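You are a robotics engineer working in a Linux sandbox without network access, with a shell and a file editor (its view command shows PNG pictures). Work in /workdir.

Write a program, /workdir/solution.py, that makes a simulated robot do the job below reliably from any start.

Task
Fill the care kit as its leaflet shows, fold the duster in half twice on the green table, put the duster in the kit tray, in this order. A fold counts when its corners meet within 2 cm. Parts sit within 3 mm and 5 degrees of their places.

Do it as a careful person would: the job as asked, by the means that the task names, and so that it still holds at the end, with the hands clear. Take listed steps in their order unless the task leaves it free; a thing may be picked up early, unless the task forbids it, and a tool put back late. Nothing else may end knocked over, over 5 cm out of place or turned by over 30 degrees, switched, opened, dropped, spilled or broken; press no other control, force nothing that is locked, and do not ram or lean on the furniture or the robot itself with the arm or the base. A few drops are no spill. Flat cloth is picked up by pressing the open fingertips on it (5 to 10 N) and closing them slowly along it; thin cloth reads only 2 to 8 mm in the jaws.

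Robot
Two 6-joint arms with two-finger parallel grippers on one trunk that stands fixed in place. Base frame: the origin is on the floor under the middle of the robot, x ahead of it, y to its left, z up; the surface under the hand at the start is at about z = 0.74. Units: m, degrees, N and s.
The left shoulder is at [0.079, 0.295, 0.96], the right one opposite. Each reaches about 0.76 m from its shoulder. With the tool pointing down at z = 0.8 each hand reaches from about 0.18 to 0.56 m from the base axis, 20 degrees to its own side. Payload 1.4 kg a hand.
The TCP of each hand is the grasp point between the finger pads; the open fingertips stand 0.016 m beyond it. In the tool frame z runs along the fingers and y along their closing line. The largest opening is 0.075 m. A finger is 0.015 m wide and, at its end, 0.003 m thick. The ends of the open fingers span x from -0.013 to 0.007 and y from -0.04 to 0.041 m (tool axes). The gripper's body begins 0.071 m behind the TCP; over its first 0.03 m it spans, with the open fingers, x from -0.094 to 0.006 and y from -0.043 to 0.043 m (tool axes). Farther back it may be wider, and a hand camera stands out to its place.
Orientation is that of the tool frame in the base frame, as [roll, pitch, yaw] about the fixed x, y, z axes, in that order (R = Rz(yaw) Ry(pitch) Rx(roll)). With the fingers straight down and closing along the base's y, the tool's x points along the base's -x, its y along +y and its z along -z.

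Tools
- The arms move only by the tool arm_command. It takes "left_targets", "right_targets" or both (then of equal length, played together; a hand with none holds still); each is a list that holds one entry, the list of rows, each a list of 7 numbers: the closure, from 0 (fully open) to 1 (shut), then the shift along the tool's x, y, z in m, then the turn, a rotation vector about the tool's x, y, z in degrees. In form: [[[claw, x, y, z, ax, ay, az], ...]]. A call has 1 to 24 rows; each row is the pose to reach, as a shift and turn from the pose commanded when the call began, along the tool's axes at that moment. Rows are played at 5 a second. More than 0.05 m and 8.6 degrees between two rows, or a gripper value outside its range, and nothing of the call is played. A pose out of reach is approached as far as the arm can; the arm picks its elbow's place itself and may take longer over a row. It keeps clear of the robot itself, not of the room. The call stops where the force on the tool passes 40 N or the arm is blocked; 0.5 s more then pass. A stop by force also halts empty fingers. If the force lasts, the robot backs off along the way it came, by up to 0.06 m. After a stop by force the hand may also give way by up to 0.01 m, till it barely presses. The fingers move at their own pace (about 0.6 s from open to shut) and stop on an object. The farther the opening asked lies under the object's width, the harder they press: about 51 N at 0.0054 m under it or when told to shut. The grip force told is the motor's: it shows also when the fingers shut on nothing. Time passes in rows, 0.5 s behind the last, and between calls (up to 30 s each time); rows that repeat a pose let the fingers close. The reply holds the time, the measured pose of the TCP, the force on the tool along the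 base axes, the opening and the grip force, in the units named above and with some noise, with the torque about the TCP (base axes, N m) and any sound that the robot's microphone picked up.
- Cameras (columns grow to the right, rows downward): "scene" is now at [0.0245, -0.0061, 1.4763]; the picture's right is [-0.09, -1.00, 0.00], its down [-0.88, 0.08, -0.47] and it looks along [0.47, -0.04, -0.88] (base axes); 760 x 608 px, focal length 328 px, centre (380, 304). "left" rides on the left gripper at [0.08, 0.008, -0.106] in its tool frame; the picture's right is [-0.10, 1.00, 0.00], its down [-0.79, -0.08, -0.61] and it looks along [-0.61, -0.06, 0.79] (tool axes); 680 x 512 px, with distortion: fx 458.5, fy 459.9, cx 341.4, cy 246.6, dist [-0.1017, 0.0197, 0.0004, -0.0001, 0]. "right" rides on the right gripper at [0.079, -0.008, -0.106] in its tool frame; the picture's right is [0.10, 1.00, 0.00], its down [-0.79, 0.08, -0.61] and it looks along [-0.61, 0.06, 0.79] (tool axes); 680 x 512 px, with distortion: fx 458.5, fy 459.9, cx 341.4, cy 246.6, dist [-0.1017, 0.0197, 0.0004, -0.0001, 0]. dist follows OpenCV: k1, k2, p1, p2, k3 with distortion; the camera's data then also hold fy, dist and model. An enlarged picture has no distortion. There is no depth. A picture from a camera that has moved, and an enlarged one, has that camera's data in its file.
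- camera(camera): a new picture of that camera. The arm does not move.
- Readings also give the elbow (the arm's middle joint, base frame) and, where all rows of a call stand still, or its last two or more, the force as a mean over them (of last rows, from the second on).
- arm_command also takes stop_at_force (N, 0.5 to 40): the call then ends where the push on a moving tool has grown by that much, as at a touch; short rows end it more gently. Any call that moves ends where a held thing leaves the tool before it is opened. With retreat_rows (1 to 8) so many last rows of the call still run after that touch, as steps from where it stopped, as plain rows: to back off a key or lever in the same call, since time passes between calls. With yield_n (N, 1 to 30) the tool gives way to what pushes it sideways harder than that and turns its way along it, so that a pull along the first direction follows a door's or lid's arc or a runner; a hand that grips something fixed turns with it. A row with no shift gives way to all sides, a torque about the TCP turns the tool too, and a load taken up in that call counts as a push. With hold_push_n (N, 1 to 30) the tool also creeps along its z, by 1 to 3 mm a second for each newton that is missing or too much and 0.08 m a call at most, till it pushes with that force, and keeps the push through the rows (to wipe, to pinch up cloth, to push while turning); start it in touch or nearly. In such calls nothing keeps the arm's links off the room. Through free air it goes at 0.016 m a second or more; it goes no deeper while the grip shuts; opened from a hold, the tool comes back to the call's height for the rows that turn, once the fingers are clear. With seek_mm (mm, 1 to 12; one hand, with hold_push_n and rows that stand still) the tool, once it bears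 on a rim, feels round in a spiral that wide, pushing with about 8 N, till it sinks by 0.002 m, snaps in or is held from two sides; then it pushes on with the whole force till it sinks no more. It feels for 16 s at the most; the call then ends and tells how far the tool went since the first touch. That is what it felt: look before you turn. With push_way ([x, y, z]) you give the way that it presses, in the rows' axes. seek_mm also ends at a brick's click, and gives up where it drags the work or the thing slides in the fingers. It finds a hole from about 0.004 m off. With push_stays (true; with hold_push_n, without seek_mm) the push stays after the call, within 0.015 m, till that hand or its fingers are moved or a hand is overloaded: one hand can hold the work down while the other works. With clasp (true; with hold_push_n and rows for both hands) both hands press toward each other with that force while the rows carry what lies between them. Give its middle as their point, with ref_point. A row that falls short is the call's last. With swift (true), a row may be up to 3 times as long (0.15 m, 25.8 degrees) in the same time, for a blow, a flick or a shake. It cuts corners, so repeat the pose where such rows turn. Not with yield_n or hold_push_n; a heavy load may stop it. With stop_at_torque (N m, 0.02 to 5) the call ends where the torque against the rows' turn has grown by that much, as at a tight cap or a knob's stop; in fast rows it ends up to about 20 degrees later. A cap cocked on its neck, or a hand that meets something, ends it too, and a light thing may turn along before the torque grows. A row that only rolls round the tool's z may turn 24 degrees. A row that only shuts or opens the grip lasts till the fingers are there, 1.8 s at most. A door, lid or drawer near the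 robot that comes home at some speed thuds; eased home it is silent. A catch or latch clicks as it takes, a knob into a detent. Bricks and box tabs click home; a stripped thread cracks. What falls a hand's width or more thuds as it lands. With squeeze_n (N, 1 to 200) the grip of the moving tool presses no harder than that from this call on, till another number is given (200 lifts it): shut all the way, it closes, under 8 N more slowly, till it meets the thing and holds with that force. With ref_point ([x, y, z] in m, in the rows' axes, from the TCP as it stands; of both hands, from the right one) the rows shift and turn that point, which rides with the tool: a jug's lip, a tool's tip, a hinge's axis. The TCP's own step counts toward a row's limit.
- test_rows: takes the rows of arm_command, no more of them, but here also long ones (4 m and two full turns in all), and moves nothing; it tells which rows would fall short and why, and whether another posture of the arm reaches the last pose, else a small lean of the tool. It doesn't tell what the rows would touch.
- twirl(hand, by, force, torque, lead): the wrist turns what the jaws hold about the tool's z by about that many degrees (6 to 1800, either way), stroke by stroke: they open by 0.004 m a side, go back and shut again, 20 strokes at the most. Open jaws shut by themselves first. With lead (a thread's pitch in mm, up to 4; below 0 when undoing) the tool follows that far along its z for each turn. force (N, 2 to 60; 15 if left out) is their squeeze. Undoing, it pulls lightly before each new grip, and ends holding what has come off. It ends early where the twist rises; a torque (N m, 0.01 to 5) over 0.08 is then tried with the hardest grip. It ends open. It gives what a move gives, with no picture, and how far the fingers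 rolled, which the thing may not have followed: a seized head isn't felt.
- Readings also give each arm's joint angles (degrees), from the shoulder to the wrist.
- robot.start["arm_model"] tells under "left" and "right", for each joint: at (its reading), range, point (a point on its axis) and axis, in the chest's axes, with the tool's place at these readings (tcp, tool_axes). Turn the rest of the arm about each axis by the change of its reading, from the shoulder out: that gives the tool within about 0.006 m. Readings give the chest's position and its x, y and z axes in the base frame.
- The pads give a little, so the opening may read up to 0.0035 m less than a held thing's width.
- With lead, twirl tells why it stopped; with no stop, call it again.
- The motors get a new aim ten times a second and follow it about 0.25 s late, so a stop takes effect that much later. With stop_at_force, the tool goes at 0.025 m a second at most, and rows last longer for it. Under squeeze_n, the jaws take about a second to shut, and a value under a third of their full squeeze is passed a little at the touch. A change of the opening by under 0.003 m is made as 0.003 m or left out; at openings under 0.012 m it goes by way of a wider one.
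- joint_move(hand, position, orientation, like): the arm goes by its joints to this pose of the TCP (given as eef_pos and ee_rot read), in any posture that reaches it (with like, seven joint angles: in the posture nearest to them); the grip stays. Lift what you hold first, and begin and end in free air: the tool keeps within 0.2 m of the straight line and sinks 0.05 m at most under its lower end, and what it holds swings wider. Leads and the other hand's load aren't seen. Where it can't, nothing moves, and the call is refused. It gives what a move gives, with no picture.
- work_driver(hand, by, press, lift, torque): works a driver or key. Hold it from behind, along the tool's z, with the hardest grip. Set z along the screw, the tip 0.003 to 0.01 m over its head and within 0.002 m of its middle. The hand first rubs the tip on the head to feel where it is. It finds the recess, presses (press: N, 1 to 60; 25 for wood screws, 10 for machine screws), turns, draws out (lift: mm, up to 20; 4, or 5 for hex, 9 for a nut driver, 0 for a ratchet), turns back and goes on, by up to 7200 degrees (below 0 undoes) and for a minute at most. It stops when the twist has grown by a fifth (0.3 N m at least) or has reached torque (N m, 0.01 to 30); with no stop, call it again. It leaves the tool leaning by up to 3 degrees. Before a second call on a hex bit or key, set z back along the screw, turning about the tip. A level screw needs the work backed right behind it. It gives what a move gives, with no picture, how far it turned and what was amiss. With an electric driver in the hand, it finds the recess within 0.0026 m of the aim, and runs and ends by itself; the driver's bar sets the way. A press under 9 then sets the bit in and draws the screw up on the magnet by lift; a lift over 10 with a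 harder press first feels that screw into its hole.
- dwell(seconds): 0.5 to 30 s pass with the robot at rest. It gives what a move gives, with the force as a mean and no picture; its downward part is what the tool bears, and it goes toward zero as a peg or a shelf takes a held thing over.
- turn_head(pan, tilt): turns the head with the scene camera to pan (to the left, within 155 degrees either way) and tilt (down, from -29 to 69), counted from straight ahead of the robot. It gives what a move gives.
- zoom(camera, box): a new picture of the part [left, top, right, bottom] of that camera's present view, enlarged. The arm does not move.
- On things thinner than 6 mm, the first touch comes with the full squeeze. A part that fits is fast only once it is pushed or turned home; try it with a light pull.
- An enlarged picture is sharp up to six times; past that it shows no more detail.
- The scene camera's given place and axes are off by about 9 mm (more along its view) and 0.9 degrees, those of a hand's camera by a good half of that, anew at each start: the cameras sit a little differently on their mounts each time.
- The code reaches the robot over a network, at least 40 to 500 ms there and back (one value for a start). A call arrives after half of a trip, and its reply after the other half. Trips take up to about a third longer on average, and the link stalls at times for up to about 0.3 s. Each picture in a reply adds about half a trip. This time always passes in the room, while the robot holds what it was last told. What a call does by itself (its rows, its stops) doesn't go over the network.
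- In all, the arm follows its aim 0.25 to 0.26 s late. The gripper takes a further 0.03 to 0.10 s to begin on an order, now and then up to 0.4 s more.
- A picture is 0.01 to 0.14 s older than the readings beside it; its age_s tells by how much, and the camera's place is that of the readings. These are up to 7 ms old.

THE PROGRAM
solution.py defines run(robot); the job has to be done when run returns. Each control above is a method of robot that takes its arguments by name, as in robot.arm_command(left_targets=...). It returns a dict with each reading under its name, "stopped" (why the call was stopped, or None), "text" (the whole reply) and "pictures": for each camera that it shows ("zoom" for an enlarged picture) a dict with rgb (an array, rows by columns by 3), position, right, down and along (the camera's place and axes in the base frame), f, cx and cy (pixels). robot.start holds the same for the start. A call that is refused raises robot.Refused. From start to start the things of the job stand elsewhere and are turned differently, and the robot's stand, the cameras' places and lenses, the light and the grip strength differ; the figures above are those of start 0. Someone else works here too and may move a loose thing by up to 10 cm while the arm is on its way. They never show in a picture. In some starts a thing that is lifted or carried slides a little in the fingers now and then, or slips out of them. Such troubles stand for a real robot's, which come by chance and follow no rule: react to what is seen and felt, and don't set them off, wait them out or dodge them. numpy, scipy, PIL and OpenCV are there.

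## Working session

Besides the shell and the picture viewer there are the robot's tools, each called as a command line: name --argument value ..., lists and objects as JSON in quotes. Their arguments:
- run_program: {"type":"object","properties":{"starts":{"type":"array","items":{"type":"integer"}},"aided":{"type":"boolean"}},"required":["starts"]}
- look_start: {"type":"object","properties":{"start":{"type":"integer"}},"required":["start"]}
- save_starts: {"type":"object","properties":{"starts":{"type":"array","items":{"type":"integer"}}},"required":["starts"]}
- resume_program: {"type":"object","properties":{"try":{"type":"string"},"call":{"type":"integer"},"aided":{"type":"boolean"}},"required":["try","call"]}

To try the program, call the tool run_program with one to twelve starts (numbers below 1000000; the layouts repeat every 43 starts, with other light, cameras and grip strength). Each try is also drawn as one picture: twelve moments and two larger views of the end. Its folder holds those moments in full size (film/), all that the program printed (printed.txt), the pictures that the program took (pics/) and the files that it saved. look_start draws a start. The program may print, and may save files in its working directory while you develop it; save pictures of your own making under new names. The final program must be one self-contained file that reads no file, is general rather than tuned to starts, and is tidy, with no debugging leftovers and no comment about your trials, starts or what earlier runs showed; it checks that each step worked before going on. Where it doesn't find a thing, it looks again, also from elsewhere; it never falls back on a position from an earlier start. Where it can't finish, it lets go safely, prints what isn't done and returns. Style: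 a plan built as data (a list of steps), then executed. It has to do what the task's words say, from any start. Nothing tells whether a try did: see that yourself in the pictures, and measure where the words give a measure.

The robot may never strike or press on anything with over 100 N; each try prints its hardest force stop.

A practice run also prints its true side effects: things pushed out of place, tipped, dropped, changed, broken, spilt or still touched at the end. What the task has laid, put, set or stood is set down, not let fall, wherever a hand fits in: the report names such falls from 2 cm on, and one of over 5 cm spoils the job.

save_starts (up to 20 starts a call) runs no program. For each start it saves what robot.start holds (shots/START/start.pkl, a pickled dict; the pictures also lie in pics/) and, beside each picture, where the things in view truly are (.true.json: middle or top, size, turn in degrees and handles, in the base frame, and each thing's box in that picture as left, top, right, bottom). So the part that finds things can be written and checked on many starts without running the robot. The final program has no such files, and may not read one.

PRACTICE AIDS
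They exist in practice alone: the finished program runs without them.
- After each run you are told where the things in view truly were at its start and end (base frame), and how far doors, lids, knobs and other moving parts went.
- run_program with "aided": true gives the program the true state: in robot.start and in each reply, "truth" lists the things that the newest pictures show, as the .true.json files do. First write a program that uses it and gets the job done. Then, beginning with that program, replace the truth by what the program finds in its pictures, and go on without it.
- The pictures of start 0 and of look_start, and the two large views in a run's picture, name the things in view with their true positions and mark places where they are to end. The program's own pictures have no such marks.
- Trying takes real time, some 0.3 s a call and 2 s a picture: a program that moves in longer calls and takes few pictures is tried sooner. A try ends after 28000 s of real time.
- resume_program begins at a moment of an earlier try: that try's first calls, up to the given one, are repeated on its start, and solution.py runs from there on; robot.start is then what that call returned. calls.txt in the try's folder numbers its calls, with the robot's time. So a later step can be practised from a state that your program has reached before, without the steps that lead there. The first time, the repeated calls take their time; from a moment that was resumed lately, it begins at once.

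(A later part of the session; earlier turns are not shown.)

```bash
cd /workdir && cat src/c_view.py src/d_things.py src/g_cell.py dev/yd.py; cat mk.sh v.sh
```

```text
# ---------------------------------------------------------------- pictures

class View:
    """A picture and its camera. The columns of `axes` are right, down and along.

    `tones` holds log brightness and the log ratios of red and of blue to green, less the colour cast.
    """

    def __init__(self, picture, cast=(0.0, 0.0)):
        self.rgb = np.asarray(picture["rgb"], np.float32)
        self.eye = np.array(picture["position"], float)
        self.axes = Rotation.from_matrix(np.array([picture[k] for k in ("right", "down", "along")]).T).as_matrix()
        self.focal = np.array([picture["f"], picture.get("fy", picture["f"])])
        self.centre = np.array([picture["cx"], picture["cy"]]) - 0.5
        self.lens = np.array(picture.get("dist", (0.0, 0.0)), float)[:2]
        self.size = np.array(self.rgb.shape[1::-1])
        self.smooth = cv2.GaussianBlur(self.rgb, (0, 0), 0.9)
        red, green, blue = np.log(cv2.GaussianBlur(self.rgb, (0, 0), 1.2) + 8).transpose(2, 0, 1)
        self.tones = np.dstack([green, red - green - cast[0], blue - green - cast[1]]).astype(np.float32)

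    def placed(self, eye, axes):
        view = object.__new__(View)
        view.__dict__.update(self.__dict__, eye=eye, axes=axes)
        return view

    def nudged(self, x):
        """The same picture, its camera shifted and turned along its own axes."""
        return self.placed(self.eye + self.axes @ x[:3], self.axes @ turned(x[3:6]))

    def bend(self, n):
        r2 = np.minimum((n * n).sum(-1, keepdims=True), 2.0)
        return 1 + self.lens[0] * r2 + self.lens[1] * r2 * r2

    def project(self, points):
        v = (np.asarray(points) - self.eye) @ self.axes
        n = v[..., :2] / np.maximum(v[..., 2:], 1e-3)
        return n * self.bend(n) * self.focal + self.centre

    def ray(self, pixels):
        n = seen = (np.asarray(pixels, float) - self.centre) / self.focal
        for _ in range(6):
            n = seen / self.bend(n)
        return np.concatenate([n, np.ones_like(n[..., :1])], -1) @ self.axes.T

    def on_plane(self, pixels, z):
        ray = self.ray(pixels)
        return self.eye + ray * (z - self.eye[2]) / np.minimum(ray[..., 2:], -1e-3)

    def shows(self, pixels, margin=2):
        return ((pixels >= margin) & (pixels < self.size - 1 - margin)).all(-1)

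    def pixels_per_mm(self, point):
        return self.focal[0] * 1e-3 / ((point - self.eye) @ self.axes[:, 2])

    def normals(self, points, tangents):
        """Where edge points appear, and the direction across the edge there."""
        pixels = self.project(points)
        along = unit(self.project(points + tangents * 1e-4) - pixels)
        return pixels, np.stack([-along[:, 1], along[:, 0]], 1)


def sample(image, pixels):
    """The image's values at a two-dimensional array of pixels."""
    pixels = np.clip(pixels, -1, 4000).astype(np.float32)
    parts = [cv2.remap(image, pixels[i:i + 30000], None, cv2.INTER_LINEAR, borderMode=cv2.BORDER_REPLICATE)
             for i in range(0, len(pixels), 30000)]
    return np.concatenate(parts).reshape(*pixels.shape[:2], -1)


def largest_patch(mask):
    count, labels, stats, _ = cv2.connectedComponentsWithStats(mask.astype(np.uint8))
    return labels == 1 + stats[1:, cv2.CC_STAT_AREA].argmax() if count > 1 else np.zeros(mask.shape, bool)


def border(mask):
    """The pixels round a mask's largest patch, in order."""
    contours = cv2.findContours(mask.astype(np.uint8), cv2.RETR_EXTERNAL, cv2.CHAIN_APPROX_NONE)[0]
    return max(contours, key=cv2.contourArea)[:, 0].astype(float) if contours else np.zeros((0, 2))


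Edges = namedtuple("Edges", "index pixels normals")


def find_edges(view, points, tangents, reach, image=None, free=None):
    """For each point of a model edge, the strongest edge in the picture within `reach` pixels across it."""
    image = view.smooth if image is None else image
    pixels, normals = view.normals(points, tangents)
    offsets = np.arange(-reach - 0.5, reach + 0.6, 0.5)
    profile = sample(image, pixels[:, None] + normals[:, None] * offsets[:, None])
    slope = norm(profile[:, 2:] - profile[:, :-2])
    peak = np.clip(slope.argmax(1), 1, slope.shape[1] - 2)
    before, top, after = (slope[np.arange(len(peak)), peak + k] for k in (-1, 0, 1))
    offset = offsets[peak + 1] + 0.25 * (before - after) / np.minimum(before - 2 * top + after, -1e-6)
    good = (top >= before) & (top >= after) & (top > 1.5) & view.shows(pixels, reach + 1)
    if free is not None:
        good &= sample(free, pixels[:, None])[:, 0, 0] > 0.5
    return Edges(np.flatnonzero(good), (pixels + normals * offset[:, None])[good], normals[good])


def misfit(view, points, edges):
    """How many pixels the model's points lie off the edges found for them."""
    return ((view.project(points[edges.index]) - edges.pixels) * edges.normals).sum(1)


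def best_shift(view, points, tangents, reach, image=None, free=None):
    """The shift in pixels that lays a model's edges best on the picture's."""
    image = view.smooth if image is None else image
    pixels, normals = view.normals(points, tangents)
    step = max(1.5, reach / 25)
    image = cv2.GaussianBlur(image, (0, 0), step / 1.5)
    steps = np.arange(-reach, reach + 0.1, step)
    shifts = np.stack(np.meshgrid(steps, steps), -1).reshape(-1, 1, 2)
    at = pixels + shifts
    across = norm(sample(image, at + normals * step) - sample(image, at - normals * step))
    along = norm(sample(image, at + normals[:, ::-1] * (step, -step)) - sample(image, at - normals[:, ::-1] * (step, -step)))
    worth = (across - along) / (across + along + 12) * view.shows(at)
    if free is not None:
        worth *= sample(free, at)[..., 0]
    return shifts[worth.sum(1).argmax(), 0]


# ---------------------------------------------------------------- table and duster

TABLE_SIZE = np.array([0.616, 0.897])
TABLE_TONE = np.array([-0.12, -0.12])
DUSTER_SIDE = 0.323
DUSTER_Z = TABLE_Z + 0.001


def colour_cast(view):
    """The camera's colour cast, judged by the green table top."""
    pixels = np.stack(np.meshgrid(*(np.arange(0, n, 4) for n in view.size)), -1)
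    level, red, blue = view.tones[::4, ::4].transpose(2, 0, 1)
    spot = view.on_plane(pixels, TABLE_Z)
    table = ((np.abs(spot[..., 0] - 0.53) < 0.3) & (np.abs(spot[..., 1]) < 0.55) & (level > 4.2)
             & (np.abs(red + blue + 0.26) < 0.09) & (np.abs(red - blue - 0.03) < 0.25))
    if table.sum() < 50:
        return np.zeros(2)
    return np.array([np.median(red[table]), np.median(blue[table])]) - TABLE_TONE


def greenness(view):
    """About 1 on the green table, lit or in shadow, and 0 on everything else."""
    red, blue = view.tones[..., 1], view.tones[..., 2]
    return np.clip((-red - blue - 0.09) / 0.1, 0, 1) * np.clip((0.22 - red + blue) / 0.1, 0, 1)


def yellowness(view):
    """About 1 on the yellow duster and 0 on the table, the tray and the robot."""
    red, blue = view.tones[..., 1], view.tones[..., 2]
    return np.clip((-blue - 0.27) / 0.14, 0, 1) * np.clip((-red - blue - 0.27) / 0.1, 0, 1)


def table_corners(place):
    signs = np.array([[-1, 1], [-1, -1], [1, -1], [1, 1]])
    corners = np.c_[signs * TABLE_SIZE / 2, np.zeros(4)] @ about_z(np.degrees(place[2])).T
    return corners + (place[0], place[1], TABLE_Z)


def table_edges(place, near_side=True):
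    c = table_corners(place)
    return joined([segment(c[i], c[(i + 1) % 4], 80) for i in range(0 if near_side else 1, 4)])


def find_table(view):
    """The table's middle and turn, roughly, or None."""
    cell, best = 0.005, (0.25, None)
    inner, outer = (np.round((TABLE_SIZE + grown) / cell / 2).astype(int) * 2 for grown in (0.0, 0.06))
    band = np.pad(np.pad(np.zeros(inner - 12), 6, constant_values=1), 6, constant_values=-1).astype(np.float32)
    grid = np.stack(np.meshgrid(np.arange(-0.1, 1.3, cell), np.arange(-0.9, 0.9, cell), [TABLE_Z], indexing="ij"), -1)[:, :, 0]
    for turn in range(-20, 21, 2):
        spots = grid @ about_z(turn).T
        score = cv2.matchTemplate(sample(greenness(view), view.project(spots))[..., 0], band, cv2.TM_CCORR)
        score /= (band > 0).sum()
        if score.max() > best[0]:
            row, column = np.array(np.unravel_index(score.argmax(), score.shape)) + outer // 2
            best = score.max(), np.r_[spots[row, column, :2], np.radians(turn)]
    return best[1]


def fit_table(wide, close, place):
    """Lays the table's rim on its pictures. Returns the table's place and the scene camera's mounting error.

    The robot's stand may hide the near side, so that side counts only at the end, and only where it agrees.
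    """
    mean = np.r_[np.zeros(6), place]
    sigma = np.r_[0.005, 0.005, 0.009, [0.009] * 3, 0.1, 0.1, 0.1]
    x, green = mean, {id(view): greenness(view) for view in [wide] + close}
    for views, reach, near_side in (([wide], 9, False), ([wide], 4, False), (close, 6, False), (close, 3, False),
                                    (close, 5, True), (close, 3, True)):
        points, tangents = table_edges(x[6:], near_side)
        seen = []
        for view in views:
            edges = find_edges(view.nudged(x), points, tangents, reach, green[id(view)] * 100)
            sides = edges.pixels[:, None] + edges.normals[:, None] * np.array([-7, -4, 4, 7])[:, None]
            across = sample(green[id(view)], sides)[..., 0] if len(sides) else np.zeros((0, 4))
            clean = (across[:, :2].min(1) > 0.7) & (across[:, 2:].max(1) < 0.4)
            seen.append((view, Edges(*(part[clean] for part in edges))))

        def residuals(x):
            points = table_edges(x[6:], near_side)[0]
            return np.concatenate([misfit(view.nudged(x), points, edges) for view, edges in seen])

        x = solve(residuals, x, mean, sigma, reach / 3)[0]
    return x[6:], x[:6], int((np.abs(residuals(x)) < 1).sum())


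def duster_rim(view, z=DUSTER_Z):
    """The duster's outline on the table, anticlockwise with a point every 4 mm, or None."""
    mask = cv2.morphologyEx((yellowness(view) > 0.5).astype(np.uint8), cv2.MORPH_OPEN, np.ones((3, 3)))
    pixels = border(mask)
    if len(pixels) < 100:
        return None
    points = ndimage.gaussian_filter1d(view.on_plane(pixels, z), 2, axis=0, mode="wrap")
    way = np.r_[0, np.cumsum(norm(np.diff(points, axis=0)))]
    points = np.stack([np.interp(np.arange(0, way[-1], 0.004), way, c) for c in points.T], 1)
    tangents = unit(np.roll(points, -1, 0) - np.roll(points, 1, 0))
    edges = find_edges(view, points, tangents, 3)
    points[edges.index] = view.on_plane(edges.pixels, z)
    return points, tangents



def duster_corners(rim):
    """The four corners on an outline: near left, near right, far right, far left."""
    points = rim[0]
    turn = (cv2.minAreaRect((points[:, :2] * 1000).astype(np.float32))[2] + 45) % 90 - 45
    corners = []
    for way in (135, 225, 315, 45):
        tip = (points @ about_z(turn + way)[:, 0]).argmax()
        sides = [points[(tip + sign * np.arange(2, 7)) % len(points), :2] for sign in (-1, 1)]
        normals = np.array([np.linalg.svd(side - side.mean(0))[2][1] for side in sides])
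        offsets = [normal @ (side.mean(0) - points[tip, :2]) for normal, side in zip(normals, sides)]
        step = np.linalg.lstsq(normals, offsets, rcond=0.3)[0]
        corners.append(points[tip] + np.r_[step, 0.0] * (norm(step) < 0.006))
    return np.array(corners)


def fingertip_pixels(view, expected):
    """Where the two dark fingertips end in a picture that has the duster behind them, or None."""
    level, tips = view.smooth.max(2), []
    for column, row in expected.astype(int):
        left, top = max(column - 110, 0), max(row - 110, 0)
        window = level[top:row + 130, left:column + 110]
        dark, light = np.percentile(window, 3), np.median(window[:40])
        rows, columns = np.nonzero(largest_patch(window < (2 * dark + light) / 3))
        if light < 1.7 * dark or len(rows) < 500 or rows.min() < 5:
            return None
        tips.append([left + columns[rows <= rows.min() + 4].mean(), top + rows.min() - 1.0])
    return np.array(tips)


def contrast(view):
    """The picture as colour more than brightness, so that shadows count for little."""
    return view.tones * np.float32([25, 150, 150])


def fit_edges(view, prior, edges, free, least=40):
    """The nudge that lays known edges on a picture and its covariance, or None if too few of them match."""
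    colours = contrast(view)
    wander = view.focal[0] * np.sqrt(np.trace(prior[3:, 3:]) + np.trace(prior[:3, :3]) / 0.3 ** 2)
    x = np.zeros(6)
    if wander > 15:
        shift = best_shift(view, *edges, min(3 * wander, 90), colours, free)
        x[3:5] = shift[::-1] * (1, -1) / view.focal
    for reach in [r for r in (20, 13, 9) if r < 2 * wander] + [6, 4, 3]:
        found = find_edges(view.nudged(x), *edges, reach, colours if reach > 4 else None, free)
        x, spread = solve(lambda x: misfit(view.nudged(x), edges[0], found), x, np.zeros(6), prior, reach / 3)
    matching = (np.abs(misfit(view.nudged(x), edges[0], found)) < 1.2).sum()
    if matching < max(least, 0.6 * len(found.index)):
        return None
    return x, np.linalg.inv((np.linalg.inv(spread) + 7 * np.linalg.inv(prior)) / 8)


# ---------------------------------------------------------------- the workplace

HEAD_TILT = 54
# Where each hand looks at the duster from: ahead and outward of its middle, height, turn and lean.
SIGHTS = ((-0.10, 0.04, 0.97, 0, 0), (-0.03, 0.0, 0.93, 35, 10), (-0.14, 0.10, 0.89, 0, 28), (0.03, 0.10, 0.90, -30, 20),
          (0.08, 0.03, 0.88, 0, 30), (-0.06, -0.10, 0.88, 0, 14), (-0.10, 0.02, 0.88, -35, 4))


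class Cell(Body):
    """The robot with what it knows of its table."""

    def __init__(self, robot):
        super().__init__(robot)
        self.head = self.table = self.rim = None
        self.mount, self.casts = np.zeros(6), {}

    def from_head(self, at=None, half_width=0.28):
        """A picture from the head, whole or enlarged about a point."""
        box = None
        if at is not None:
            half = np.array([1.0, 0.8]) * half_width * 1000 * self.head.pixels_per_mm(at)
            middle = np.clip(self.head.project(at), half, self.head.size - half)
            box = np.r_[middle - half, middle + half]
        return View(self.picture("scene", box), self.casts["scene"]).nudged(self.mount)

    def from_hand(self, arm, box=None):
        """A picture from a hand, in the place that its readings give."""
        return View(self.picture(arm.name, box), self.casts.get(arm.name, (0.0, 0.0)))

    def survey_table(self):
        for arm in self.arms:
            self.park(arm)
        for pan, tilt in ((0, HEAD_TILT), (0, HEAD_TILT + 8), (10, HEAD_TILT), (-10, HEAD_TILT)):
            self.call("turn_head", pan=pan, tilt=tilt)
            picture = self.picture("scene")
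            self.casts["scene"] = colour_cast(View(picture))
            self.head, self.mount = View(picture, self.casts["scene"]), np.zeros(6)
            place = find_table(self.head)
< truncated lines 313-382 >
...t(' ',tag,'SPREAD',spread(D),'vs B1: T2',mm(E[2])[:2],'T3',mm(E[3]),'B0',mm(E[0])); return D
def flip(c,C,a0=-.004,w=.041,force=12,ia=.013,ic=.022,lean=28,pull=0,tilt=-25,grip=.036,zl=.012,out=.008,side=.016,wo=.03,fwd=.008,st=.0005):
    R,Lf=c.right,c.left; Cl,O,n,u=near_end(c); d=a0+w/2; c.info=[]
    ats={R:Cl+n*(d-.002)+u*ic,Lf:O+n*(d-.003)-u*ia}; M=(ats[R]+ats[Lf])/2; half=norm(ats[R]-ats[Lf])/2; v=unit(ats[Lf]-ats[R])
    got=gather(c,level(c,M,v,half,lean),w,force,out,u,{Lf:st},n); half=norm(got[R]-got[Lf])/2+pull; peek(c,Lf,'jaws')
    D=cloth(c,'_pinched',M+n*.1,.22); print(' gath',mm((D-C)@n),'half',mm(half)); M=at_height((got[R]+got[Lf])/2,TABLE_Z); assert .001<min(a.width for a in c.arms)<.01
    F=max(c.x0+.215,.48); B=np.array([F-.178,M[1],TABLE_Z+.17])
    follow(c,[facing(c,M+UP*.025,u,half,lean,5),facing(c,(M+B)/2+UP*.01,u,half,lean,15),facing(c,B,Y,half,lean,15)],step=.015)
    D=cloth(c,'_dragged',B+[.18,0,-.17],.18)
    far=at_height(D[[1,2]].mean(0),TABLE_Z); n=unit(flat(far-B)-Y*(half+side)); u=np.cross(UP,n); E=far-u*(half+side)-n*grip; mid=E-n*.03
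    P=lambda x,z,t:facing(c,E+n*x+UP*z,u,half,lean,t)
    Q=P(0,zl,tilt); follow(c,[P(-.12,.135,5),P(-.075,.075,tilt*.7),P(-.04,.03,tilt),P(-.015,zl+.004,tilt),Q],step=.012); c.settle(Q,.002,1)
    state(c,'flipped',mid); c.grip(c.arms,wo,6,limp=True); c.move({a:[a.drawn_in(a.pose.shifted(UP*.035+n*fwd))] for a in c.arms},step=.008,limp=True)
    clear(c,c.arms); return state(c,'rough',mid)
def shut_on(c,arms,Q,G,w):
    c.play({a:[(a.aim(Q[a].toward(G[a],k)),w*(1-k)) for k in np.linspace(0,1,8)[1:]]+[(a.aim(G[a]),0)]*2 for a in arms},limp=True)
def scoop(c,C,reach=.028,w=.05,tilt=50,pinned=True,leans=(30,22),ir=.026,il=.022,gap=.0015):
    R,Lf=c.right,c.left; c.survey_duster(); K=duster_corners(c.rim); u=unit(flat(K[0]-K[1])); n=np.cross(u,UP); M=at_height(K.mean(0),TABLE_Z); c.info=[]
    t0,t1=ends(c.rim,M-n*.045,u,.015); a,b=t0+ir,t1-il; half=(b-a)/2; M=M+u*(a+b)/2
    e=[ends(c.rim,M+u*half*s,n,.012)[0] for s in(1,-1)]; E=M+n*np.mean(e); print(' crease',mm(e),'half',mm(half),'far-crease',mm((C[1]-E)@n),'dir',round(bearing(n)))
    Q=pair(c,E+n*reach+UP*gap,u,half,leans,tilt,lower=w); G=pair(c,E+n*(reach+.002)+UP*.005,u,half,leans,c.info[-1][1]); O={a:p.shifted(-n*(reach+.014)) for a,p in Q.items()}
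    def enter(arms):
        c.grip(arms,w,limp=True)
        for a in arms: c.travel(a,O[a].shifted(UP*.04),height=.84)
        c.move({a:[O[a].shifted(UP*.003)] for a in arms},step=.02,limp=True); c.settle({a:O[a] for a in arms},tries=2)
        c.move({a:[Q[a],Q[a]] for a in arms},step=.006,limp=True); print(' in',[mm(a.pose.at-Q[a].at) for a in arms],c.stopped and c.stopped[:50])
        for a in arms: peek(c,a,'in'+a.name[0],(130,60,550,376))
        shut_on(c,arms,Q,G,w)
    if pinned:
        pin(c,Lf,E+n*.105+u*.01,30,far=True); enter([R]); lift(c,Lf,UP*.04+Y*.03); D=state(c,'half',M); print('   moved',mm((D-C)[1])[:2]); enter([Lf])
    else: enter(c.arms)
    D=state(c,'held',M); print('   moved',mm((D-C)[1])[:2],[a.width for a in c.arms],c.info); peek(c,Lf,'heldl',(130,60,550,376))
    return E+n*reach,u,half,leans
def hang_lay(c,M,u,half,leans,end,v,drag=.03,H=.152,tilt=45,tag='a',over=0.,shake=0):
    c.info=[]; n=np.cross(u,UP); k=np.cross(v,UP); top=at_height(end+k*(H-.02+drag),end[2]-.008+H); half+=.002
    P=lambda m,u,t:pair(c,m,u,half,leans,t)
    W=[P(at_height(M+n*.01,.775),u,40),P(at_height(M+n*.05,.83),u,25),P(at_height(M+n*.09,.74+H+over),u,10)]+[P(top+UP*over,v,10)]*(over>0)+[P(top,v,10)]; follow(c,W,step=.015)
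    if shake:
        for _ in range(2): c.play({a:[(a.aim(p.shifted(k*d)),0) for d in(.03,-.03,.03,-.03,0,0,0,0)] for a,p in W[-1].items()},limp=True,swift=True)
    D=cloth(c,'_hang'+tag,top-UP*.08,.2); print('  hang z',mm(D[:,2]-top[2]),'x',mm((D-top)@k)); peek(c,c.left,'hang'+tag,(130,60,550,376))
    follow(c,[P((top+end+k*.02)/2-UP*drag*.2,v,tilt*.6),P(end+k*.02+UP*.006,v,tilt-5),P(end,v,tilt)],step=.012); print('  plan',c.info); state(c,'laid'+tag,end+k*.06)
    Q={a:a.pose for a in c.arms}; w=.036; O={a:p.shifted(p.axes[:,1]*np.sign(p.axes[2,1])*w*.42) for a,p in Q.items()}
    c.play({a:[(a.aim(Q[a].toward(O[a],s)),w*s) for s in(.25,.5,.75,1,1)] for a in Q},limp=True); state(c,'open'+tag,end+k*.06); return Q,O,w
def to_tray(c,M,u,half,leans,H=.152,drag=.015):
    centre=np.array([c.table[0]-.146,c.table[1]-.266,.745])
    for dy,rho in sorted(((dy,rho) for dy in np.arange(.01,.12,.01) for rho in(0,12)),key=lambda o:o[0]+o[1]*.001):
        v=dirv(90+rho); k=np.cross(v,UP); z=.008 if dy<.035 else .03; end=centre+[-.012,dy,z]-k*.05; top=at_height(end+k*(H-.02+drag),.745+H+.028)
        if all((pair(c,m,v,half,leans,t,quiet=True),c.fits)[1] for m,t in((top,10),(top-UP*.028,10),(end,45))): break
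    print(' tray dy',mm(dy),'rho',rho)
    Q,O,w=hang_lay(c,M,u,half,leans,end,v,drag,H-(z-.008),tag='t',over=.028)
    c.move({a:[a.drawn_in(p.shifted(-p.axes[:,2]*d+UP*e)) for d,e in((.02,0),(.045,0),(.06,.03))] for a,p in O.items()},step=.008,limp=True)
    clear(c,c.arms); D=state(c,'TRAY',centre,.17); print('  at',mm(D[1]-centre))
#!/bin/sh
cd /workdir; cat src/*.py dev/devx.py "$@" > solution.py; python3 -m py_compile solution.py
#!/bin/sh
# v.sh run from-pattern drop-pattern
for d in /workdir/runs/$1_start*; do echo "== ${d##*start}"; sed -n "/$2/,\$p" $d/log.txt | grep -v "^real\|^DUMP${3:+\\|$3}" | cut -c1-200; grep -h "out of reach\|stopped in" $d/replies.txt | grep -v "left the tool" | cut -c1-130 | head -3; done; date
```

View /workdir/start0/pics/000_scene.png

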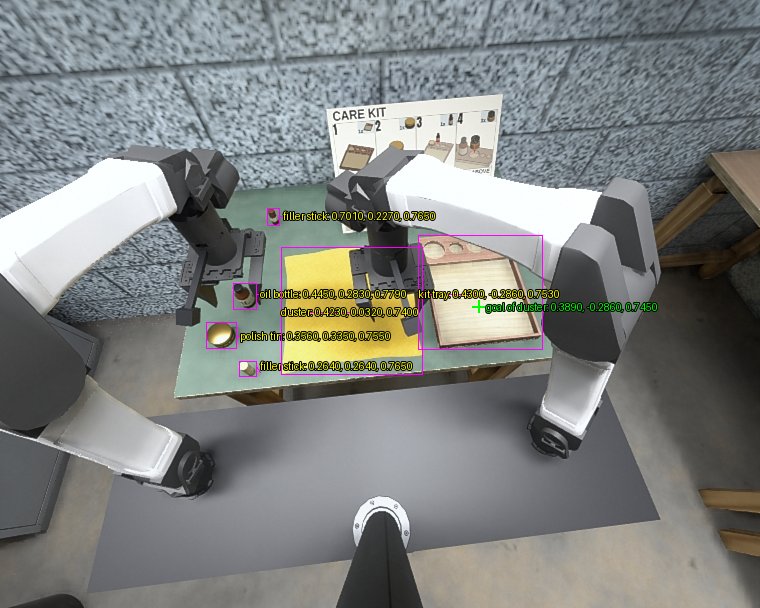

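```bash
cd /workdir && grep -h "^spun" runs/04[4-9]_*/log.txt runs/05*/log.txt | awk '{print $4,$5,$7}' | sort | uniq -c | sort -rn | head -50; echo; grep -h "^GAPS" runs/04[4-9]_*/log.txt runs/05*/log.txt | sort | uniq -c | sort -rn | head -30; echo; for d in runs/047_*; do echo == $d; sed -n '/spun/,/sloppy/p' $d/log.txt; done
```

```text
      2 [4,-4] [5,1] -3
      1 [8,-8] [9,-8] -4
      1 [6,-6] [5,1] -4
      1 [6,-4] [5,4] -5
      1 [6,-4] [5,1] -3
      1 [5,-6] [5,0] -3
      1 [5,-5] [5,2] -4
      1 [5,-4] [5,2] -3
      1 [5,-4] [5,0] -3
      1 [5,-4] [4,0] -2
      1 [4,-5] [5,0] -2
      1 [4,-5] [5,-2] -3
      1 [4,-4] [6,-1] -3
      1 [4,-4] [3,1] -3
      1 [3,-6] [5,-1] -2
      1 [3,-5] [4,1] -3
      1 [3,-4] [6,0] -2
      1 [3,-4] [5,0] -4
      1 [3,-4] [5,-1] -2
      1 [3,-3] [6,2] -3
      1 [3,-3] [5,1] -1
      1 [2,-3] [4,-1] -4
      1 [11,-3] [10,-2] -10
      1 [-9,0] [-7,0] 4
      1 [-8,-1] [-9,0] 4
      1 [-8,-1] [-5,1] 4
      1 [-8,-1] [-10,0] 3
      1 [-7,-1] [-9,1] 4
      1 [-14,-1] [-16,10] 5

      3 GAPS [-2.0, -7.0] [-1.0, -5.0]
      2 GAPS [-3.0, -9.0] [2.0, -3.0]
      2 GAPS [-3.0, -7.0] [-1.0, -6.0]
      1 GAPS [7.1, -4.9] [4.0, 0.1] angle -4 len 322.4
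      1 GAPS [6.1, -3.9] [5.0, 0.1] angle -3 len 322.0
      1 GAPS [6.0, -4.0] [5.0, 2.0] angle -3 len 321.6
      1 GAPS [5.1, -4.9] [4.0, 0.1] angle -4 len 322.5
      1 GAPS [5.0, -4.0] [4.0, 2.0] angle -3 len 321.7
      1 GAPS [5.0, -4.0] [4.0, 2.0] angle -3 len 321.6
      1 GAPS [5.0, -4.0] [4.0, 2.0] angle -3 len 320.7
      1 GAPS [4.0, -4.0] [6.0, 1.0] angle -3 len 320.8
      1 GAPS [4.0, -4.0] [6.0, -1.9] angle -3 len 321.6
      1 GAPS [4.0, -4.0] [5.0, -1.9] angle -3 len 319.7
      1 GAPS [4.0, -3.0] [5.0, 1.0] angle -3 len 320.8
      1 GAPS [3.0, -4.0] [5.0, -1.9] angle -3 len 320.7
      1 GAPS [3.0, -4.0] [5.0, -1.0] angle -3 len 319.6
      1 GAPS [3.0, -4.0] [5.0, -0.0] angle -4 len 320.9
      1 GAPS [3.0, -4.0] [4.0, 2.0] angle -2 len 320.5
      1 GAPS [2.0, -4.0] [6.0, -1.0] angle -3 len 316.4
      1 GAPS [12.0, -4.0] [15.0, -10.0] angle -2 len 318.1
      1 GAPS [10.0, -3.1] [2.0, 2.0] angle -5 len 321.1
      1 GAPS [-5.1, -12.0] [-8.0, -9.0]
      1 GAPS [-4.9, -6.1] [-1.9, -5.0]
      1 GAPS [-4.0, -8.0] [-1.0, -3.0]
      1 GAPS [-4.0, -7.0] [0.0, -4.0]
      1 GAPS [-3.9, -7.0] [-1.9, -6.0]
      1 GAPS [-3.9, -6.0] [-1.0, -3.0]
      1 GAPS [-3.8, -9.1] [0.1, -3.0]
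      1 GAPS [-3.0, -9.0] [1.0, -4.0]
      1 GAPS [-3.0, -9.0] [1.0, -3.0]

== runs/047_start0
spun None GAPS [-8,-1] [-5,1] angle 4
VAR {}
 shut ['[2,-5,1]', '[1,4,-1]'] [0.0018, 0.0032] None
 gath [8,37,40,36]
  sloppy top 28 S 44.6 [[30,3],[-8,6],[-9,2],[-13,-10]]
== runs/047_start10
spun None GAPS [-8,-1] [-10,0] angle 3
VAR {'rise': 0.08}
 shut ['[3,-6,-1]', '[2,7,-1]'] [0.0019, 0.0022] None
 gath [25,34,43,34]
  sloppy top 31 S 47.5 [[14,14],[7,1],[-12,-25],[-10,10]]
== runs/047_start14
spun None GAPS [-7,-1] [-9,1] angle 4
VAR {'pinned': False}
 shut ['[5,-4,-1]', '[3,8,-3]'] [0.0018, 0.0095] None
 gath [19,23,28,29]
  sloppy top 44 S 167.3 [[70,77],[-56,66],[-2,-74],[-11,-69]]
== runs/047_start28
spun None GAPS [-9,0] [-7,0] angle 4
VAR {'S': {'wc': 0.075}}
 shut ['[5,-8,1]', '[2,5,0]'] [0.0022, 0.0026] None
 gath [13,35,38,30]
  sloppy top 19 S 46.3 [[28,15],[-12,-8],[-11,-10],[-5,2]]
== runs/047_start29
spun None GAPS [-14,-1] [-16,10] angle 5
VAR {'rise': 0.04, 'ib': 0.03}
 shut ['[7,-5,-3]', '[2,8,-2]'] [0.0018, 0.0107] None
 gath [25,32,33,31]
  sloppy top 38 S 175.2 [[62,84],[-56,64],[5,-81],[-11,-67]]
== runs/047_start8
spun None GAPS [-8,-1] [-9,0] angle 4
VAR {'reach': 0.032}
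 shut ['[4,-7,0]', '[1,3,0]'] [0.0015, 0.0027] None
 gath [24,43,45,30]
  sloppy top 24 S 42.2 [[22,9],[-14,-7],[-12,-15],[5,13]]
```

```bash
cd /workdir && sed -n 36,90p src/g_cell.py; sed -n 1,24p dev/yd.py | cut -c1-260
```

```text
            picture = self.picture("scene")
            self.casts["scene"] = colour_cast(View(picture))
            self.head, self.mount = View(picture, self.casts["scene"]), np.zeros(6)
            place = find_table(self.head)
            if place is None:
                continue
            close = [self.from_head(at_height(place, TABLE_Z) + (x, y, 0)) for x in (-0.16, 0.16) for y in (0.25, -0.25)]
            self.table, self.mount, matching = fit_table(self.head, close, place)
            if matching > 120:
                self.head = self.head.nudged(self.mount)
                return
        raise Trouble("the green table was not found")

    def survey_duster(self):
        rim = duster_rim(self.from_head())
        if rim is None:
            raise Trouble("the duster was not found")
        self.rim = duster_rim(self.from_head(rim[0].mean(0), 0.27))

    def landmarks(self):
        points, tangents = table_edges(self.table)
        open_side = (points[:, 0] < self.table[0]) | (points[:, 1] > self.table[1] + 0.2)
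        return joined([self.rim, (points[open_side], tangents[open_side])])

    def sight(self, arm):
        """A picture from a hand, from which its arm learns where it truly is. None if nothing known is in it."""
        return arm.learn(self.from_hand(arm),
                         lambda view, prior: fit_edges(view, prior, self.landmarks(), arm.free_of_hand(view)))

    def find_fingertips(self, arm):
        middle = self.rim[0].mean(0)
        for height, back in ((0.88, 0.08), (0.91, 0.1), (0.86, 0.04)):
            self.travel(arm, leaning(arm, np.zeros(3), at_height(middle - back * unit(flat(middle - arm.base)), height)))
            view = self.from_hand(arm, (150, 66, 530, 352))
            pixels = fingertip_pixels(view, view.project(arm.reading.outward(TIP_CORNERS)))
            if pixels is not None:
                return arm.learn_tips(view, pixels)
        raise Trouble(f"the {arm.name} fingertips could not be made out")

    def calibrate(self, arm):
        self.grip([arm], WIDEST)
        self.find_fingertips(arm)
        middle, seen = flat(self.rim[0].mean(0)), 0
        for ahead, outward, height, turn, lean in SIGHTS:
            pose = leaning(arm, np.zeros(3), middle + (ahead, outward * arm.side, height), turn * arm.side, lean)
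            if pose is not None:
                self.travel(arm, pose)
                seen += self.sight(arm) is not None
        self.park(arm)
        if seen < 4:
            raise Trouble(f"the {arm.name} hand's camera did not recognise the table")

def floor(c,P,m=.004):
    x,y=(P[:,:2]-[c.table[0]-.105,c.table[1]-.266]).T; z=np.full(len(P),.74)
    inside=(abs(x)<.158+m)&(abs(y)<.118+m); z[inside]=.766
    z[(abs(x+.041)<.111-m)&(abs(y)<.112-m)]=.745; z[(x>.078)&inside]=.825; z[P[:,0]<.165+m]=.84; return z
def clearance(c,a,p,w):
    F=p.outward(np.vstack([finger_points(w,s) for s in(-1,1)])); B=p.outward(np.vstack([CAM,BODY,WR]))
    return min((F[:,2]-floor(c,F)).min()+.008,(B[:,2]-floor(c,B,.012)).min()-.004,a.leeway(p)-.01)
def hand(a,at,u,lean,tilt): return placing(TIP,at,turned(-u*np.radians(tilt))@attitude(bearing(-u*a.side),lean))
def pair(c,m,u,half,leans,tilt,w=0.,quiet=False,lower=0.):
    """Poses as near as possible to these leans and tilt. lower: the place is that of the lower finger, jaws this far open."""
    P={}; info=[]; n=np.cross(u,UP)
    for a,lean in zip(c.arms,leans):
        best=None
        for _,l,t in sorted((abs(t-tilt)+1.5*(l-lean),l,t) for l in range(lean,lean+21,5) for t in range(0,61,5)):
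            p=hand(a,m+u*half*a.side,u,l,t).shifted((n*np.cos(np.radians(t))+UP*np.sin(np.radians(t)))*(lower/2+.0035*(lower>0))); r=clearance(c,a,p,max(w,lower))
            if best is None or r>best[0]: best=r,l,t,p
            if r>0: break
        P[a]=best[3]; info+=[best[1],best[2]]+([round(best[0]*1e3)] if best[0]<0 else [])
    if not quiet: c.info.append(tuple(info))
    c.fits=len(info)==4; return P
def state(c,tag,at,w=.15):
    D=cloth(c,'_'+tag,at,w); E=D-D[1]; print(' ',tag,'SPREAD',spread(D),'vs B1: T2',mm(E[2])[:2],'T3',mm(E[3]),'B0',mm(E[0])); return D
def flip(c,C,a0=-.004,w=.041,force=12,ia=.013,ic=.022,lean=28,pull=0,tilt=-25,grip=.036,zl=.012,out=.008,side=.016,wo=.03,fwd=.008,st=.0005):
    R,Lf=c.right,c.left; Cl,O,n,u=near_end(c); d=a0+w/2; c.info=[]
```

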